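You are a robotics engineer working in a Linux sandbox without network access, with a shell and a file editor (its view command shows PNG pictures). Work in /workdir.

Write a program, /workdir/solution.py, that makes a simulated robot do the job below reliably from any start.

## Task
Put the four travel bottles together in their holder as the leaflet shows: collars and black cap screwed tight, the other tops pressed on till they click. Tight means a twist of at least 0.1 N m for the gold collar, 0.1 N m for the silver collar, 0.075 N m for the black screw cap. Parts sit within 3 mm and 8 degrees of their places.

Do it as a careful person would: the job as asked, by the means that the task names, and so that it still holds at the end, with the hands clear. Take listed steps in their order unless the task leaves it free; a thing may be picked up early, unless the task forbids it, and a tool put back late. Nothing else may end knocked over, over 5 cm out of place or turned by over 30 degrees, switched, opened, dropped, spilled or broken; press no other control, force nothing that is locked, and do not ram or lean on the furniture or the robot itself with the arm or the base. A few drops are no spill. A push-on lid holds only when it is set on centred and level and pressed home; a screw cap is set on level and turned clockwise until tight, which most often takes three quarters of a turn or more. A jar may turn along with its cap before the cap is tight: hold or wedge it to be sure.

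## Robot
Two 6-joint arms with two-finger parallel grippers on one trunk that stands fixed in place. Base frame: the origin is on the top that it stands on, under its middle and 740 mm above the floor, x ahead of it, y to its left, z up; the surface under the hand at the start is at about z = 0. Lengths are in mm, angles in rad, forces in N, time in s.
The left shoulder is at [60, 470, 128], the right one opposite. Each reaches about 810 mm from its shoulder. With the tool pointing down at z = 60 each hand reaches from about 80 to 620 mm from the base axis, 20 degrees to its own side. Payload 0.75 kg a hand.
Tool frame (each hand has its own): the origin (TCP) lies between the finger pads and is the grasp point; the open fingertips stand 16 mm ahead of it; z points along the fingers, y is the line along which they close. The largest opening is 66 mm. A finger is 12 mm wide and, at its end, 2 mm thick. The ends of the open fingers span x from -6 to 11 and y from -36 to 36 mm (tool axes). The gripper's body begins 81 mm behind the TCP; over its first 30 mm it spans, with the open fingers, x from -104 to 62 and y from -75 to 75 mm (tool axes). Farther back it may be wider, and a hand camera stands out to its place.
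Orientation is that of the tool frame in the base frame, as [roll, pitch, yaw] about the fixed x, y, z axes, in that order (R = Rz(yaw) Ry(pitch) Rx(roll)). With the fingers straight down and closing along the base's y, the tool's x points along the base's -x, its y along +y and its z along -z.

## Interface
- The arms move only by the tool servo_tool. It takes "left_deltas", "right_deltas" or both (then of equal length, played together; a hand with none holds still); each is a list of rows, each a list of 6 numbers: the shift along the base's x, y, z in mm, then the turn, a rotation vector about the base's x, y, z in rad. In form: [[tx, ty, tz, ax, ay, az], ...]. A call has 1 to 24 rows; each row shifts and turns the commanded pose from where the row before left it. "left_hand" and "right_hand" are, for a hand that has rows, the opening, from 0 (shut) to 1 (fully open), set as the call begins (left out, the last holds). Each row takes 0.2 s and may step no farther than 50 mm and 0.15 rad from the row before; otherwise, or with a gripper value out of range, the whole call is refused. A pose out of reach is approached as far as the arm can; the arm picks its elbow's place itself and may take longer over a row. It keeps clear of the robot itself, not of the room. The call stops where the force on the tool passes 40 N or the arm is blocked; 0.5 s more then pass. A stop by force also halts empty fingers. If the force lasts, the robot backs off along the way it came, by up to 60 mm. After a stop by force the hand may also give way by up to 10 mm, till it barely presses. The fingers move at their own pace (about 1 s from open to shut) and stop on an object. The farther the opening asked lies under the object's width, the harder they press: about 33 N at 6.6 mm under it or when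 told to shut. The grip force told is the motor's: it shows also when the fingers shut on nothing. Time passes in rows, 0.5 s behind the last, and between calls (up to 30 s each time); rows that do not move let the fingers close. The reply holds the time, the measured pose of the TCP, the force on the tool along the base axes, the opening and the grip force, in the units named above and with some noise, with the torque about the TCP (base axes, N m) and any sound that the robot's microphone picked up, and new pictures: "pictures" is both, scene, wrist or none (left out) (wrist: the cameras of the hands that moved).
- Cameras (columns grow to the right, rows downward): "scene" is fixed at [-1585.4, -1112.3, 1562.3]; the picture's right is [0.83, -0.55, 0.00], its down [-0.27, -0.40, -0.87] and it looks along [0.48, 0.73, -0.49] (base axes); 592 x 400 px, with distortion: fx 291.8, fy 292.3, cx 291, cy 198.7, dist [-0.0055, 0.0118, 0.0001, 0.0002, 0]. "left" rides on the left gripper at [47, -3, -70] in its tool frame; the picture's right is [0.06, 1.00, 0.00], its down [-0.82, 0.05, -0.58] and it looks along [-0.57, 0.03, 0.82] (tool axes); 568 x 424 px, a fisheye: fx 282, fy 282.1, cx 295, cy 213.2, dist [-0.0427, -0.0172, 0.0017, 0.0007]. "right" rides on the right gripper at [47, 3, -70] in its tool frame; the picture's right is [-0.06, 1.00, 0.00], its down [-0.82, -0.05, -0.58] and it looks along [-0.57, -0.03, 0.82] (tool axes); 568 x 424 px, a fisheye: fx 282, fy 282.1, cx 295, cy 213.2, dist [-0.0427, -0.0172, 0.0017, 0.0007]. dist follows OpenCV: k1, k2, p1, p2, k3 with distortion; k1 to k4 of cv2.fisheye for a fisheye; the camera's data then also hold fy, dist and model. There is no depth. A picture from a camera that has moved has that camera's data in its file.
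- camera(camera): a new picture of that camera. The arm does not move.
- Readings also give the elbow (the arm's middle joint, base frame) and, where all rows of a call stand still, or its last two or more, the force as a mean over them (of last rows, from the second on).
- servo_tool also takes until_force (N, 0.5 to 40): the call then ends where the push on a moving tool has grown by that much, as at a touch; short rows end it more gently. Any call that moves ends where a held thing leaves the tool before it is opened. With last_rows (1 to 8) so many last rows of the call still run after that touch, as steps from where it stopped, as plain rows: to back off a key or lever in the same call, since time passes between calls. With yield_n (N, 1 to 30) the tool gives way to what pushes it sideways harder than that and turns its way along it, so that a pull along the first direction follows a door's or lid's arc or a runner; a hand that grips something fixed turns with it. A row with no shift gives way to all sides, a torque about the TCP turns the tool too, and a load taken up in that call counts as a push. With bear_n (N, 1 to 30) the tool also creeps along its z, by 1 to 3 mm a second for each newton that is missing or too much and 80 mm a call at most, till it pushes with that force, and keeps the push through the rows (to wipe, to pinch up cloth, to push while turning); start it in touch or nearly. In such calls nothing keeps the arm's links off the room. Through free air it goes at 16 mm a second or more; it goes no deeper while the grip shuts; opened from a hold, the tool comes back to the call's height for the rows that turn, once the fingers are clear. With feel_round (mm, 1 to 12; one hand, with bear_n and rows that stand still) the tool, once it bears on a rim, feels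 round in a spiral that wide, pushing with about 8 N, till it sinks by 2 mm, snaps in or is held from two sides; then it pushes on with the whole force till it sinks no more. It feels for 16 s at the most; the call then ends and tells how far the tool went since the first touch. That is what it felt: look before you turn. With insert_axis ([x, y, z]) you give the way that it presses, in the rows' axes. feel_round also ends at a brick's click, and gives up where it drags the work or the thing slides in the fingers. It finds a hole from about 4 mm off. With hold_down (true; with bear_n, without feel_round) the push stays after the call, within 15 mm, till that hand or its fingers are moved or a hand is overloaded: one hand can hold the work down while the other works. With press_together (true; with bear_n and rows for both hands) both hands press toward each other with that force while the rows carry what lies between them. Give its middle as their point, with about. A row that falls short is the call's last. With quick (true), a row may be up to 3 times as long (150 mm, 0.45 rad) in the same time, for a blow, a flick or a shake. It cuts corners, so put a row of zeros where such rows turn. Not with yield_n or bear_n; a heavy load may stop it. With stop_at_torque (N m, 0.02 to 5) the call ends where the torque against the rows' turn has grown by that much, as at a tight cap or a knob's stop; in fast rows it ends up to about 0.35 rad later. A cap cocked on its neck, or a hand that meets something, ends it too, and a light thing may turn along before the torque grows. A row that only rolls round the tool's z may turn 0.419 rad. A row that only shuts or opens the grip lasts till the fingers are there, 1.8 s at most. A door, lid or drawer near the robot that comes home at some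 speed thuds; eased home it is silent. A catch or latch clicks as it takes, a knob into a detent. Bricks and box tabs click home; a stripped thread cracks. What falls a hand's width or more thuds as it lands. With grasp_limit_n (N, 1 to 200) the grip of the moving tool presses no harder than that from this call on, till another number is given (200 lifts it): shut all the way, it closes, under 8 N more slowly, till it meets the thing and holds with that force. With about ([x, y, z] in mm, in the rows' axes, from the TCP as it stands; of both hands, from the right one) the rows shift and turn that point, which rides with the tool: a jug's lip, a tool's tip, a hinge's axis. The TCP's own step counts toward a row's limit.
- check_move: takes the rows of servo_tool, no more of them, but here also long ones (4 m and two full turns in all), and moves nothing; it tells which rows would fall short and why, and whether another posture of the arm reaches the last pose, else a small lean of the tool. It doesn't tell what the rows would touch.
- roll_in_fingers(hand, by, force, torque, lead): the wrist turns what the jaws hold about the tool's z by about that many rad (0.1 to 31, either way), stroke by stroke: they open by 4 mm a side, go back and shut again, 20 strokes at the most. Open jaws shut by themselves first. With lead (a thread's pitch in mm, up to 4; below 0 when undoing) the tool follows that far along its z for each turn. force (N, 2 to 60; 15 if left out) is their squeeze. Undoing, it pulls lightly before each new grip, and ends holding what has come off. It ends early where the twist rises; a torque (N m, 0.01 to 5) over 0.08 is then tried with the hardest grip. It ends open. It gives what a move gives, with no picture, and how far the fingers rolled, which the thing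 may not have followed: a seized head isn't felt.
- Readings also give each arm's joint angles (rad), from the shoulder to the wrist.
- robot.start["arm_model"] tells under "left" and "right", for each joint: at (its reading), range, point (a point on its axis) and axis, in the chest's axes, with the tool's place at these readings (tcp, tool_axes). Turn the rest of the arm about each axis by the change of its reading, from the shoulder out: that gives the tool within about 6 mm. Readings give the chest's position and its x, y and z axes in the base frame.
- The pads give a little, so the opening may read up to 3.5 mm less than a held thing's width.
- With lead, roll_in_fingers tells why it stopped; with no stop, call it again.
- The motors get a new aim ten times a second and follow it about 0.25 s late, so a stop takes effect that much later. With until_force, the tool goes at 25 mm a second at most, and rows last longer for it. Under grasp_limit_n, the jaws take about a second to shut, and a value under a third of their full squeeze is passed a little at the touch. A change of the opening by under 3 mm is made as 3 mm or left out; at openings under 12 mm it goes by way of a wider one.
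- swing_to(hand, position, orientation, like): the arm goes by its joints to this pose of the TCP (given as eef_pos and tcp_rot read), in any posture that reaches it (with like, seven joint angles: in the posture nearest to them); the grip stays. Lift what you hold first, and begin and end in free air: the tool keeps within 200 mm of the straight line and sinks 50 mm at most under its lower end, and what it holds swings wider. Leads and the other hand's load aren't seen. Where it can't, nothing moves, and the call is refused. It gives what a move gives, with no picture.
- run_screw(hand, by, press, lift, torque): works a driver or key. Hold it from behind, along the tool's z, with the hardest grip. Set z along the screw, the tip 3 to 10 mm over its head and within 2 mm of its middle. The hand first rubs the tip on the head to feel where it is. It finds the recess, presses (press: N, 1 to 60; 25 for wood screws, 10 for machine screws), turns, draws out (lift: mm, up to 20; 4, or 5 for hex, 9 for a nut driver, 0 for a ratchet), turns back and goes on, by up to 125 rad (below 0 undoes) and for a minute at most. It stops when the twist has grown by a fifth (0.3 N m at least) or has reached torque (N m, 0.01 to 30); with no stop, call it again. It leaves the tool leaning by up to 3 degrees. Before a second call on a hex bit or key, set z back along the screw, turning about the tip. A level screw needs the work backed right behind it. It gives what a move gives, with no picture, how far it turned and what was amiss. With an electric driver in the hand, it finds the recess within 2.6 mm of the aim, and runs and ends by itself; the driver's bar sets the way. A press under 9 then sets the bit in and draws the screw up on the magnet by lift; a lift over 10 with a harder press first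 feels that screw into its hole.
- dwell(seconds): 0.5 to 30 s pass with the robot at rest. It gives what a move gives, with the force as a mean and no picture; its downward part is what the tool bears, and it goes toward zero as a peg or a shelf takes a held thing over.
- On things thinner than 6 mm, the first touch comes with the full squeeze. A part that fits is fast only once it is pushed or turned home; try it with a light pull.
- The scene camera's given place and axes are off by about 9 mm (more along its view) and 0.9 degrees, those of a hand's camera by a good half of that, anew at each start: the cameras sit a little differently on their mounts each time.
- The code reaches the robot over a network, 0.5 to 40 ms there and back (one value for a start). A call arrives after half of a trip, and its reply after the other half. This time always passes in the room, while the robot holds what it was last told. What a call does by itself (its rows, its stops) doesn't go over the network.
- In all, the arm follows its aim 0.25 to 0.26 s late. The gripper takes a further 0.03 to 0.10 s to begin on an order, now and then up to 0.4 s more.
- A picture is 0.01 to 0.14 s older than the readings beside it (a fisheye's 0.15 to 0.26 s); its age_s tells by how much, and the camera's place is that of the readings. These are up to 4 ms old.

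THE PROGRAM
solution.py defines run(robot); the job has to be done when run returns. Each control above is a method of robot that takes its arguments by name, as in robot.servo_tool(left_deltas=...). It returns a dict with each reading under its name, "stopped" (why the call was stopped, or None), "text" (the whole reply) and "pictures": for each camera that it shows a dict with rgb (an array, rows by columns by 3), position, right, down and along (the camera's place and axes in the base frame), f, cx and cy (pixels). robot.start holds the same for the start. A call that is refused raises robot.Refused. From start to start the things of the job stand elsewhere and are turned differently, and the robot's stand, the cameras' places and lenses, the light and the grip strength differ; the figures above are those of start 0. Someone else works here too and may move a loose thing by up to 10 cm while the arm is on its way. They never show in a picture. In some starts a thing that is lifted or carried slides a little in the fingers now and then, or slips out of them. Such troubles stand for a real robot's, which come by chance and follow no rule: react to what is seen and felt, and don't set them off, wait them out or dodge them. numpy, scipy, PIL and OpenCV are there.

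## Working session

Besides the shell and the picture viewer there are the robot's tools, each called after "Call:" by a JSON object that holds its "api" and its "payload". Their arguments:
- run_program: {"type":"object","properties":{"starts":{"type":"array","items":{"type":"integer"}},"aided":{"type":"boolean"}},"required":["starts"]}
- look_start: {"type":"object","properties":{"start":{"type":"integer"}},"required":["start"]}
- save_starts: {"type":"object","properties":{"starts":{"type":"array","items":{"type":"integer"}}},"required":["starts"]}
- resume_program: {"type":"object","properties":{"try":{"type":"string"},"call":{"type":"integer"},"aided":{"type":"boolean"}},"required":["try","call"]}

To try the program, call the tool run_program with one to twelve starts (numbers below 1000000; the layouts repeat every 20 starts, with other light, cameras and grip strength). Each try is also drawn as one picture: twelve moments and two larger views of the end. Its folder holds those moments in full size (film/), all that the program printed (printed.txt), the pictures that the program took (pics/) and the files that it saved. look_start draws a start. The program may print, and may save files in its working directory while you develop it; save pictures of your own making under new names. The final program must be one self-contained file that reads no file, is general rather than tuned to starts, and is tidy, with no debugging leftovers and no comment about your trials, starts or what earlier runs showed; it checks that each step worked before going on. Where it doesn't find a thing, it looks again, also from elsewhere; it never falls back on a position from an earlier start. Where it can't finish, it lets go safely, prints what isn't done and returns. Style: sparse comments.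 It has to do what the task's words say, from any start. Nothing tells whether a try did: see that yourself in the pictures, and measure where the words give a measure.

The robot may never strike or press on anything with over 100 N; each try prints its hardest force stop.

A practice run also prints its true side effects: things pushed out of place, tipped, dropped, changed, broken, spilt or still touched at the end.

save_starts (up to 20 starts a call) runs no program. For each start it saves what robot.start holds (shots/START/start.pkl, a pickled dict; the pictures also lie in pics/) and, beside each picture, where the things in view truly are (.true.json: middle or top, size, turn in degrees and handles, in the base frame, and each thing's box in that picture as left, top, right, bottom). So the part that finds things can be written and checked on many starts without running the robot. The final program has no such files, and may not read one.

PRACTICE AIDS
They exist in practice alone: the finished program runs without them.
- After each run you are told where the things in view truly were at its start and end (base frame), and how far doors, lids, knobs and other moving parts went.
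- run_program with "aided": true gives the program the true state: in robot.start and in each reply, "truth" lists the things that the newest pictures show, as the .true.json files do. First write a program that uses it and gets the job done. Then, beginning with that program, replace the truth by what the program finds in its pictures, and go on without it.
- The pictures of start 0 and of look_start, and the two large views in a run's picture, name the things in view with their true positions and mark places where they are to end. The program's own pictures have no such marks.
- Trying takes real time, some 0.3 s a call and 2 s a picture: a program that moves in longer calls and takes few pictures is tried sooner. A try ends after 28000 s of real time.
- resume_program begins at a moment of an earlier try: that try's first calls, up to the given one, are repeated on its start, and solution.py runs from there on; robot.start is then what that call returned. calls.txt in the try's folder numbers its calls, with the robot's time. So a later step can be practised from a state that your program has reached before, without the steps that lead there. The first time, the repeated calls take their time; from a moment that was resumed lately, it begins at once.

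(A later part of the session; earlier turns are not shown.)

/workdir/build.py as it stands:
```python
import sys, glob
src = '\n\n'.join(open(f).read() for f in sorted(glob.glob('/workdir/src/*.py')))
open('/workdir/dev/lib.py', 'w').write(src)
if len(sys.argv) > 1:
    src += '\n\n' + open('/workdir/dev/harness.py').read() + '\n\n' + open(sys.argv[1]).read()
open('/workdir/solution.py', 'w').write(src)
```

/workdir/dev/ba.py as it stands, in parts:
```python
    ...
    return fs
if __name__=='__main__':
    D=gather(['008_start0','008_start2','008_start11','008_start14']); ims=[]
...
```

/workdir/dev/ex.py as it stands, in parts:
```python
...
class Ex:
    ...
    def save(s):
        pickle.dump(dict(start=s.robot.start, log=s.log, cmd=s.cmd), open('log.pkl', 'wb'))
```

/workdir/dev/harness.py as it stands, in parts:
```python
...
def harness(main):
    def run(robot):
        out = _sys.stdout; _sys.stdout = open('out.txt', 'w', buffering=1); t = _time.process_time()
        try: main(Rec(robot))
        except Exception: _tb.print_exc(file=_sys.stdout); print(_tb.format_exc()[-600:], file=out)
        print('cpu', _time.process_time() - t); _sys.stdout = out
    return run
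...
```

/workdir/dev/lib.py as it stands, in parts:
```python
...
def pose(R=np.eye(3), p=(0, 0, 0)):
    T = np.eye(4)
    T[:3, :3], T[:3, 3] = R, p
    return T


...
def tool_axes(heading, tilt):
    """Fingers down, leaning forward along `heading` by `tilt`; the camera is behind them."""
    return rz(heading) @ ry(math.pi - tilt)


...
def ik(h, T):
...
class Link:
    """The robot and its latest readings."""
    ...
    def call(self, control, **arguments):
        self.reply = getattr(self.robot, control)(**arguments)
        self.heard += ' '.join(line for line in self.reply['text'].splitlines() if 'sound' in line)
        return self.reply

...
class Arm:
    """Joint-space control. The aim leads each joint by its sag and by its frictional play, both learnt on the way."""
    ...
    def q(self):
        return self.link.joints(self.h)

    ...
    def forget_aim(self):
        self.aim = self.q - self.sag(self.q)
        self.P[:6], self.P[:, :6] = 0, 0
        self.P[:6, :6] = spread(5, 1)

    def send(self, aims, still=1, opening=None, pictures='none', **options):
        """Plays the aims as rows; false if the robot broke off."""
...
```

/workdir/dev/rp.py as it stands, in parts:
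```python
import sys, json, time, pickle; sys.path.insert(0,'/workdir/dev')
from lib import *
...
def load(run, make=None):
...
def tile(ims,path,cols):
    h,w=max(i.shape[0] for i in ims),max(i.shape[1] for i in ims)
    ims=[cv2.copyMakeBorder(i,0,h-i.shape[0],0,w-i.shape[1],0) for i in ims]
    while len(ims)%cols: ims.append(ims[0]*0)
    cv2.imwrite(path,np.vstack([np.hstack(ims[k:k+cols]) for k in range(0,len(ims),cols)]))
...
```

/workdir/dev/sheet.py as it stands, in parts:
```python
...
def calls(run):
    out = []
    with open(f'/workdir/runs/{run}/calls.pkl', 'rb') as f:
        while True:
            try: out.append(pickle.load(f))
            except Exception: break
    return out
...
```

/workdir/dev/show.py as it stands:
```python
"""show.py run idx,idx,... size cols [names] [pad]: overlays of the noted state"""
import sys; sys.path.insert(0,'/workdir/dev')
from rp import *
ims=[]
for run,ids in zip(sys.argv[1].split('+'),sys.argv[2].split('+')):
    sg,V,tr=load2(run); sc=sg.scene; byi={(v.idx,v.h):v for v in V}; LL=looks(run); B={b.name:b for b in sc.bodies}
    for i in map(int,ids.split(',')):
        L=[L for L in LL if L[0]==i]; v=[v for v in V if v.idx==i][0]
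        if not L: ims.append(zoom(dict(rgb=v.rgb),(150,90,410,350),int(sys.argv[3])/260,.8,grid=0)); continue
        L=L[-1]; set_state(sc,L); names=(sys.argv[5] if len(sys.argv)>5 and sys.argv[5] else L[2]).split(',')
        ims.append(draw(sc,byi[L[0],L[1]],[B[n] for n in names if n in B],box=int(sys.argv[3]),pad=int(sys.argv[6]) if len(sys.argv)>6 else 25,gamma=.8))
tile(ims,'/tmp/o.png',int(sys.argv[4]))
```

Call:
{"api": "run_program", "payload": {"starts": [0], "aided": true}}

```text
start 0: the program ran to its end; ended at 440 s after 607 calls; force stops 0; side effects: none; picture: runs/011_start0/film.png
truly, at the start (base frame, mm): spray bottle middle [425.0, -16.0, 37.0], turned 166.0 degrees; dropper bottle middle [235.0, 13.0, 34.0], turned 124.0 degrees; roller bottle middle [357.0, -87.0, 37.0], turned -92.0 degrees; dabber bottle middle [369.0, 64.0, 27.0], turned -19.0 degrees; spray pump middle [350.0, -303.0, 51.0], turned -90.0 degrees; pipette middle [350.0, -348.0, 49.0], turned -90.0 degrees; gold collar middle [553.0, -352.0, 7.0], turned 139.0 degrees; spray head middle [127.0, -56.0, 7.0], turned -122.0 degrees; blue cap middle [403.0, -427.0, 17.0], turned 68.0 degrees; silver collar middle [383.0, 147.0, 7.0], turned -143.0 degrees; red bulb middle [427.0, -186.0, 9.0], turned -10.0 degrees; roller ball middle [455.0, -284.0, 7.0], turned -92.0 degrees; black screw cap middle [347.0, -191.0, 11.0], turned -135.0 degrees; glass stopper middle [350.0, -438.0, 64.0], turned -90.0 degrees; bottle leaflet middle [599.0, -80.0, 133.0], turned -90.0 degrees
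truly, at the end (base frame, mm): spray bottle middle [425.0, -16.0, 37.0], turned 166.0 degrees; dropper bottle middle [235.0, 13.0, 34.0], turned 124.0 degrees; roller bottle middle [357.0, -87.0, 37.0], turned -92.0 degrees; dabber bottle middle [369.0, 64.0, 27.0], turned -19.0 degrees; spray pump middle [350.0, -303.0, 51.0], turned -90.0 degrees; pipette middle [350.0, -348.0, 49.0], turned -90.0 degrees; gold collar middle [553.0, -352.0, 7.0], turned 139.0 degrees; blue cap middle [403.0, -427.0, 17.0], turned 68.0 degrees; silver collar middle [383.0, 147.0, 7.0], turned -143.0 degrees; red bulb middle [427.0, -186.0, 9.0], turned -10.0 degrees; roller ball middle [455.0, -284.0, 7.0], turned -92.0 degrees; black screw cap middle [347.0, -191.0, 11.0], turned -135.0 degrees; perfume box middle [670.0, -490.0, 63.0], turned -89.0 degrees; perfume box middle [670.0, -568.0, 63.0], turned -92.0 degrees; perfume box middle [670.0, -646.0, 55.0], turned -88.0 degrees; bottle leaflet middle [599.0, -80.0, 133.0], turned -90.0 degrees
```

```bash
cd /workdir && python -c "import matplotlib; print(matplotlib.__version__)"; cat > /tmp/s.py <<'EOF'
import sys; sys.path.insert(0,'/workdir/dev')
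from rp import *
def plot(series,W=600,H=300,title='',lim=None):
    im=np.full((H,W,3),255,np.uint8); A=np.array(series); lo,hi=lim or (A.min()-1,A.max()+1)
    cols=[(0,0,0),(0,0,255),(0,160,0),(255,0,0),(0,160,255),(255,0,255),(160,160,0),(128,128,128)]
    for g in range(int(lo//10)*10,int(hi)+1,10):
        y=int(H-(g-lo)/(hi-lo)*H); cv2.line(im,(0,y),(W,y),(225,225,225)); cv2.putText(im,str(g),(0,y),0,.35,(90,90,90))
    for s,c in zip(A,cols):
        cv2.polylines(im,[np.c_[np.arange(len(s))*W/len(s),H-(s-lo)/(hi-lo)*H].astype(np.int32)],False,c,1,cv2.LINE_AA)
    cv2.putText(im,title,(40,14),0,.45,(0,0,0)); return im
if __name__=='__main__':
  ims=[]
  for j in (0,1,2,5,4,3):
    S=np.load(f'runs/011_start0/stair{j}.npy'); q=(S[:,:6]-S[0,:6])*1e3
    ims.append(plot([*q.T,S[:,6]-20],title='axis %d: q0 k,q1 r,q2 g,q3 b,q4 or,q5 mag,Fx-20 teal'%j))
  tile(ims,'/tmp/o.png',2)
EOF
cp /tmp/s.py dev/plot.py; rm -f /tmp/o.png; python /tmp/s.py
```

```text
Traceback (most recent call last):
  File "<string>", line 1, in <module>
    import matplotlib; print(matplotlib.__version__)
    ^^^^^^^^^^^^^^^^^
ModuleNotFoundError: No module named 'matplotlib'
```

View /tmp/o.png

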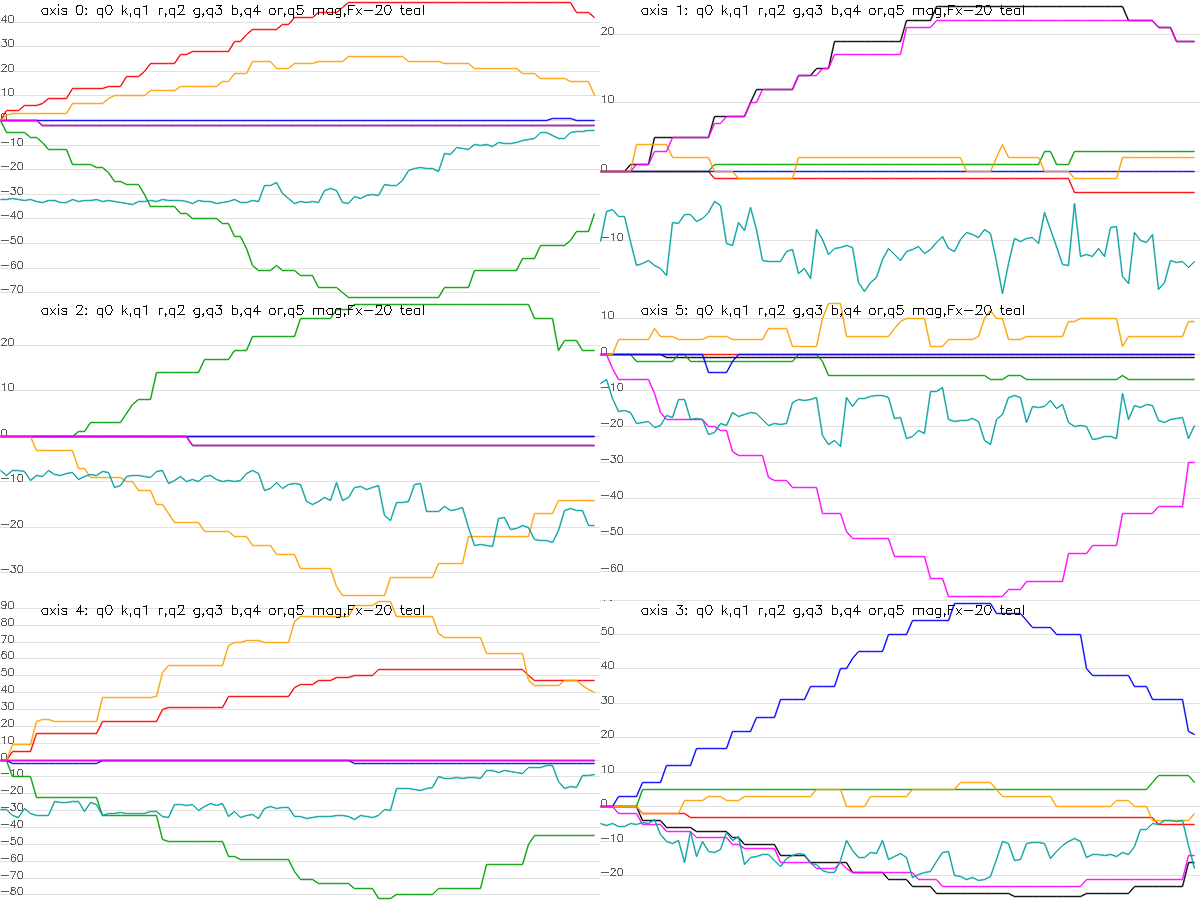

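```bash
cd /workdir && cat > dev/m_stair.py <<'EOF'
def main(robot):
    link = Link(robot); h = 'right'; arm = Arm(link, h)
    for m, opt in enumerate((dict(yield_n=30), dict(until_force=40), dict(quick=True), dict(stop_at_torque=5))):
      arm.forget_aim(); arm.run([ik(h, pose(tool_axes(0, 0), [500, -470, 190]))], .7); arm.run([ik(h, pose(tool_axes(0, 0), [520, -470, 170]))], .7)
      for j, step in ((1, .2), (4, .001)):
        d = np.zeros(6); d[j] = step
        link.call('servo_tool', right_deltas=[(d*10).tolist()]*4)
        out = []
        for s in [1]*36:
            r = link.call('servo_tool', right_deltas=[(d*s).tolist()], **opt); out.append(np.r_[arm.q, r['right_ft_force'], r['right_moment']])
        np.save(f'stair{m}{j}.npy', out)
run = harness(main)
EOF
python build.py dev/m_stair.py
```

```text
(no output)
```

Call:
{"api": "run_program", "payload": {"starts": [0]}}

```text
start 0: the program ran to its end; ended at 230 s after 304 calls; force stops 0; side effects: none; picture: runs/012_start0/film.png
truly, at the start (base frame, mm): spray bottle middle [425.0, -16.0, 37.0], turned 166.0 degrees; dropper bottle middle [235.0, 13.0, 34.0], turned 124.0 degrees; roller bottle middle [357.0, -87.0, 37.0], turned -92.0 degrees; dabber bottle middle [369.0, 64.0, 27.0], turned -19.0 degrees; spray pump middle [350.0, -303.0, 51.0], turned -90.0 degrees; pipette middle [350.0, -348.0, 49.0], turned -90.0 degrees; gold collar middle [553.0, -352.0, 7.0], turned 139.0 degrees; spray head middle [127.0, -56.0, 7.0], turned -122.0 degrees; blue cap middle [403.0, -427.0, 17.0], turned 68.0 degrees; silver collar middle [383.0, 147.0, 7.0], turned -143.0 degrees; red bulb middle [427.0, -186.0, 9.0], turned -10.0 degrees; roller ball middle [455.0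, -284.0, 7.0], turned -92.0 degrees; black screw cap middle [347.0, -191.0, 11.0], turned -135.0 degrees; glass stopper middle [350.0, -438.0, 64.0], turned -90.0 degrees; bottle leaflet middle [599.0, -80.0, 133.0], turned -90.0 degrees
truly, at the end (base frame, mm): spray bottle middle [425.0, -16.0, 37.0], turned 166.0 degrees; dropper bottle middle [235.0, 13.0, 34.0], turned 124.0 degrees; roller bottle middle [357.0, -87.0, 37.0], turned -92.0 degrees; dabber bottle middle [369.0, 64.0, 27.0], turned -19.0 degrees; spray pump middle [350.0, -303.0, 51.0], turned -90.0 degrees; pipette middle [350.0, -348.0, 49.0], turned -90.0 degrees; gold collar middle [553.0, -352.0, 7.0], turned 139.0 degrees; blue cap middle [403.0, -427.0, 17.0], turned 68.0 degrees; silver collar middle [383.0, 147.0, 7.0], turned -143.0 degrees; red bulb middle [427.0, -186.0, 9.0], turned -10.0 degrees; roller ball middle [455.0, -284.0, 7.0], turned -92.0 degrees; black screw cap middle [347.0, -191.0, 11.0], turned -135.0 degrees; perfume box middle [670.0, -490.0, 63.0], turned -89.0 degrees; perfume box middle [670.0, -568.0, 63.0], turned -92.0 degrees; perfume box middle [670.0, -646.0, 55.0], turned -88.0 degrees; bottle leaflet middle [599.0, -80.0, 133.0], turned -90.0 degrees
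```

```bash
cd /workdir && cat > /tmp/s.py <<'EOF'
import sys; sys.path.insert(0,'/workdir/dev')
from plot import *
ims=[]
for m in range(4):
  for j in (1,4):
    S=np.load(f'runs/012_start0/stair{m}{j}.npy'); q=(S[:,:6]-S[0,:6])*1e3
    ims.append(plot([*q.T,S[:,6]-20],H=200,W=500,title='mode %d axis %d'%(m,j)))
tile(ims,'/tmp/o.png',2)
EOF
rm -f /tmp/o.png; python /tmp/s.py; cut -c1-200 runs/012_start0/out.txt | head
```

```text
cpu 0.39894762199999995
```

View /tmp/o.png

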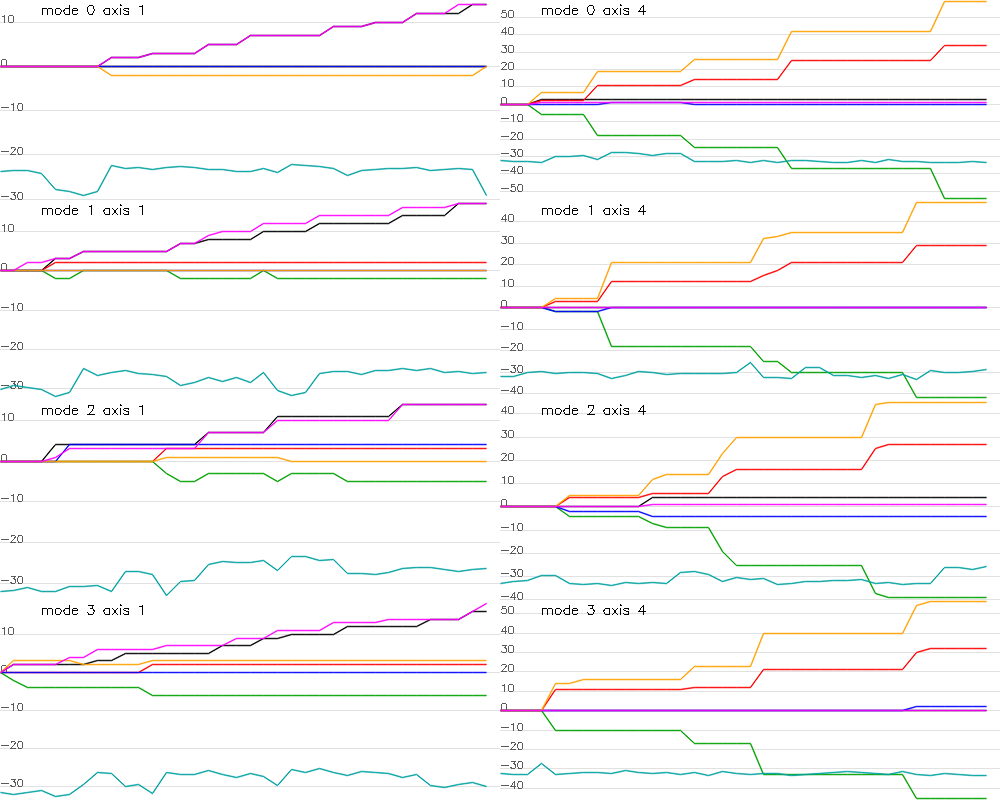

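```bash
cd /workdir && cat > dev/m_stair.py <<'EOF'
def main(robot):
    link = Link(robot); h = 'right'; arm = Arm(link, h)
    for m, opt in enumerate((dict(yield_n=30), dict())):
      for k, (j, step, trick) in enumerate(((5, .001, 0), (2, -.2, 0), ('q4', .001, .03), ('q3', .001, .03), ('q0', .0005, .03))):
        arm.forget_aim(); arm.run([ik(h, pose(tool_axes(0, 0), [500, -470, 190]))], .7); arm.run([ik(h, pose(tool_axes(0, 0), [520, -470, 170]))], .7)
        out = []
        for s in [1]*28 + [-1]*16:
            if trick:
                a = arm.aim.copy(); a[int(j[1])] += step * s; b = a.copy(); b[5] += trick
                arm.send([b, a], 0, **opt); r = link.reply
            else:
                d = np.zeros(6); d[j] = step; r = link.call('servo_tool', right_deltas=[(d*s).tolist()], **opt)
            out.append(np.r_[arm.q, r['right_ft_force'], r['right_moment']])
        np.save(f'stair{m}{k}.npy', out)
run = harness(main)
EOF
python build.py dev/m_stair.py; cat > /tmp/s.py <<'EOF'
import sys; sys.path.insert(0,'/workdir/dev')
from plot import *
ims=[]
for k in range(5):
  for m in range(2):
    S=np.load(f'runs/013_start0/stair{m}{k}.npy'); q=(S[:,:6]-S[0,:6])*1e3
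    ims.append(plot([*q.T,S[:,6]-20],H=180,W=500,title='%s %s'%(['yield','plain'][m],['yaw','z','q4+roll','q3+roll','q0+roll'][k])))
tile(ims,'/tmp/o.png',2)
EOF
```

```text
(no output)
```

Call:
{"api": "run_program", "payload": {"starts": [0], "aided": true}}

```text
start 0: the program ran to its end; ended at 403 s after 460 calls; force stops 0; side effects: none; picture: runs/013_start0/film.png
truly, at the start (base frame, mm): spray bottle middle [425.0, -16.0, 37.0], turned 166.0 degrees; dropper bottle middle [235.0, 13.0, 34.0], turned 124.0 degrees; roller bottle middle [357.0, -87.0, 37.0], turned -92.0 degrees; dabber bottle middle [369.0, 64.0, 27.0], turned -19.0 degrees; spray pump middle [350.0, -303.0, 51.0], turned -90.0 degrees; pipette middle [350.0, -348.0, 49.0], turned -90.0 degrees; gold collar middle [553.0, -352.0, 7.0], turned 139.0 degrees; spray head middle [127.0, -56.0, 7.0], turned -122.0 degrees; blue cap middle [403.0, -427.0, 17.0], turned 68.0 degrees; silver collar middle [383.0, 147.0, 7.0], turned -143.0 degrees; red bulb middle [427.0, -186.0, 9.0], turned -10.0 degrees; roller ball middle [455.0, -284.0, 7.0], turned -92.0 degrees; black screw cap middle [347.0, -191.0, 11.0], turned -135.0 degrees; glass stopper middle [350.0, -438.0, 64.0], turned -90.0 degrees; bottle leaflet middle [599.0, -80.0, 133.0], turned -90.0 degrees
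truly, at the end (base frame, mm): spray bottle middle [425.0, -16.0, 37.0], turned 166.0 degrees; dropper bottle middle [235.0, 13.0, 34.0], turned 124.0 degrees; roller bottle middle [357.0, -87.0, 37.0], turned -92.0 degrees; dabber bottle middle [369.0, 64.0, 27.0], turned -19.0 degrees; gold collar middle [553.0, -352.0, 7.0], turned 139.0 degrees; blue cap middle [403.0, -427.0, 17.0], turned 68.0 degrees; silver collar middle [383.0, 147.0, 7.0], turned -143.0 degrees; red bulb middle [427.0, -186.0, 9.0], turned -10.0 degrees; roller ball middle [455.0, -284.0, 7.0], turned -92.0 degrees; black screw cap middle [347.0, -191.0, 11.0], turned -135.0 degrees; perfume box middle [670.0, -490.0, 63.0], turned -89.0 degrees; perfume box middle [670.0, -568.0, 63.0], turned -92.0 degrees; perfume box middle [670.0, -646.0, 55.0], turned -88.0 degrees; bottle leaflet middle [599.0, -80.0, 133.0], turned -90.0 degrees
```

```bash
cd /workdir && rm -f /tmp/o.png; python /tmp/s.py; cut -c1-200 runs/013_start0/out.txt | head -5
```

```text
cpu 0.763739242
```

View /tmp/o.png

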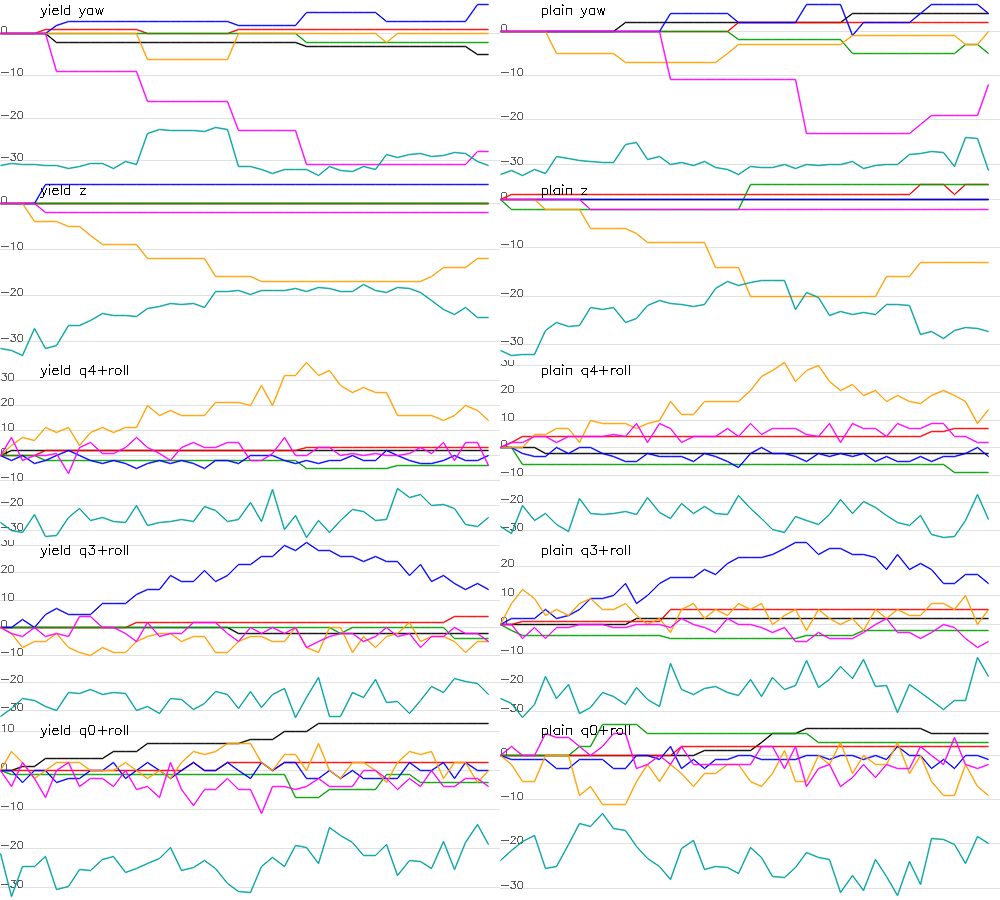

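```bash
cd /workdir && cat > /tmp/s.py <<'EOF'
import sys; sys.path.insert(0,'/workdir/dev')
from rp import *
for run in ('009_start0','009_start14'):
    C=calls(run); L=[l for l in open(f'runs/{run}/out.txt') if 'missed' in l]; n=int(L[0][1:].split()[0])
    for i in range(n-4,n):
        r=C[i][2]; h=[k for k in C[i][1] if k.endswith('deltas')][0].split('_')[0]
        print(run,i,r[h+'_opening'],r[h+'_finger_force'],r[h+'_eef_pos'],list(r.get('pictures',{})))
EOF
python /tmp/s.py; grep -n "TEXT\|STOP" runs/009_start14/out.txt | cut -c1-330 | head -20; cat runs/009_start0/printed.txt | head; ls start0/pics shots | head -30
```

```text
009_start0 165 44.6 0.1 [549.9, -353.1, 17.5] []
009_start0 166 44.6 0.1 [549.8, -353.1, 17.4] []
009_start0 167 31.3 12.7 [549.6, -353.8, 17.5] ['right']
009_start0 168 44.6 0.0 [549.5, -359.5, 17.5] []
009_start14 192 45.4 0.1 [257.5, -435.4, 18.7] []
009_start14 193 45.4 0.0 [255.4, -436.5, 18.1] []
009_start14 194 31.3 12.8 [254.9, -436.6, 17.7] ['right']
009_start14 195 44.7 0.1 [254.0, -439.5, 18.2] []
89:   STOP 143 servo_tool stopped in row 3 (right hand): the force on the tool passed its limit at 40 N (the readings are from after the stop); the commanded pose is now the measured one
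90:   TEXT 143 stops so far: 1, the hardest at 40 N
91:   TEXT 143 stopped in row 3 (right hand): the force on the tool passed its limit at 40 N (the readings are from after the stop); the commanded pose is now the measured one
92:   TEXT 144 stops so far: 1, the hardest at 40 N
93:   TEXT 145 stops so far: 1, the hardest at 40 N
94:   TEXT 146 stops so far: 1, the hardest at 40 N
96:   TEXT 148 stops so far: 1, the hardest at 40 N
97:   TEXT 149 stops so far: 1, the hardest at 40 N
98:   TEXT 150 stops so far: 1, the hardest at 40 N
99:   STOP 151 servo_tool stopped in row 4 (right hand): the force on the tool passed its limit at 43 N (the readings are from after the stop); the commanded pose is now the measured one
100:   TEXT 151 stops so far: 2, the hardest at 43 N
101:   TEXT 151 stopped in row 4 (right hand): the force on the tool passed its limit at 43 N (the readings are from after the stop); the commanded pose is now the measured one
103:   TEXT 153 stops so far: 2, the hardest at 43 N
104:   TEXT 154 stops so far: 2, the hardest at 43 N
105:   TEXT 155 stops so far: 2, the hardest at 43 N
106:   TEXT 156 stops so far: 2, the hardest at 43 N
107:   STOP 157 servo_tool stopped in row 5 (right hand): the force on the tool passed its limit at 46 N (the readings are from after the stop); the commanded pose is now the measured one
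108:   TEXT 157 stops so far: 3, the hardest at 46 N
109:   TEXT 157 stopped in row 5 (right hand): the force on the tool passed its limit at 46 N (the readings are from after the stop); the commanded pose is now the measured one
112:   TEXT 158 stops so far: 3, the hardest at 46 N
shots:
0
1
10
11
12
13
14
15
16
17
18
19
2
3
4
5
6
7
8
9

start0/pics:
000_left.json
000_left.png
000_right.json
000_right.png
000_scene.json
000_scene.png
```

```bash
cd /workdir && rm -f /tmp/o.png; python dev/show.py 009_start0+009_start14 163,167,181,182+194,142 400 3 "" 30; grep -n "plan\|short\|held" runs/009_start14/out.txt | cut -c1-200 | sed -n 13,34p
```

```text
63:[88 160s] spray pump plan 4.12 right -15 0.1s ([350.0, -253.0, 51.0], -90.0, 0, [8.0, 94.0])
67:[95 172s] held F [0.4, -1.1, -6.3] M [0.02, -0.16, -0.05] op 10.7 12.7 in hand [ 0.02 -0.19 -1.44] [ 0.15 -0.09  0.04]
74:[110 193s] short 5.6 F [4.7, 12.9, 5.0] M [-0.17, 0.09, 0.13] op 10.7 13.2 ([292.0, 60.0, 63.0], 60.0, 3, [20.0, 107.0]) ([291.0, 60.0, 45.0], -90.0, 1, [8.0, 82.0])
77:[112 196s] pipette plan 2.31 right 0 0.1s ([350.0, -298.0, 49.0], -90.0, 0, [12.0, 86.0])
81:[118 210s] held F [0.5, -1.2, -5.7] M [0.06, -0.09, 0.11] op 7.1 19.3 in hand [-0.14 -0.02 -0.79] [ 0.01 -0.04 -0.  ]
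111:[157 253s] short 25.6 F [-7.9, -13.2, -3.5] M [0.11, 0.04, -0.01] op 7.1 19.1 ([294.0, 0.0, 58.0], -60.0, 9, [20.0, 97.0]) ([292.0, -2.0, 44.0], 90.0, 8, [8.0, 81.0])
116:[159 256s] glass stopper plan 0.33 right 0 0.1s ([350.0, -388.0, 64.0], -90.0, 0, [28.0, 100.0])
127:[166 270s] held F [0.6, 1.2, -5.8] M [-0.02, -0.11, -0.06] op 16.6 15.8 in hand [-1.74 -0.33 -1.75] [ 0.34 -0.63 -0.  ]
147:[181 286s] short 1.2 F [0.2, 1.4, 6.0] M [-0.15, 0.06, 0.02] op 16.6 15.9 ([290.0, -119.0, 57.0], -46.0, 1, [21.0, 93.0]) ([290.0, -119.0, 35.0], -90.0, 0, [8.0, 62.0])
161:[188 298s] gold collar plan 0.63 right -15 0.1s ([255.0, -439.0, 7.0], 122.0, 0, [0.0, 14.0])
173:[196 313s] silver collar plan 0.39 left 0 0.1s ([312.0, 201.0, 7.0], -179.0, 0, [0.0, 14.0])
184:[203 327s] held F [0.4, -1.6, -6.1] M [-0.08, -0.01, 0.0] op 22.7 12.8 in hand [-1.52  0.06 -1.62] [-0.12 -0.04  0.  ]
208:[223 350s] short 5.8 F [3.8, -4.8, 12.3] M [0.32, 0.0, -0.1] op 22.5 16.0 ([290.0, -7.0, 79.0], 135.0, 1, [71.0, 86.0]) ([290.0, -6.0, 42.0], 90.0, 1, [8.0, 76.0])
218:[226 388s] spray head plan 0.89 right -15 0.1s ([354.0, -69.0, 7.0], 146.0, 0, [0.0, 14.0])
231:[235 410s] held F [0.0, 0.9, -5.6] M [0.04, -0.03, 0.12] op 13.4 15.9 in hand [ 1.72 -0.01  0.78] [-0.21 -0.19 -0.06]
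239:[239 421s] short 6.6 F [6.4, 16.8, 6.9] M [-0.21, -0.09, 0.08] op 13.4 15.5 ([291.0, 60.0, 112.0], -78.0, 1, [105.0, 119.0]) ([290.0, 60.0, 45.0], -90.0, 0, [8.0, 82.0])
```

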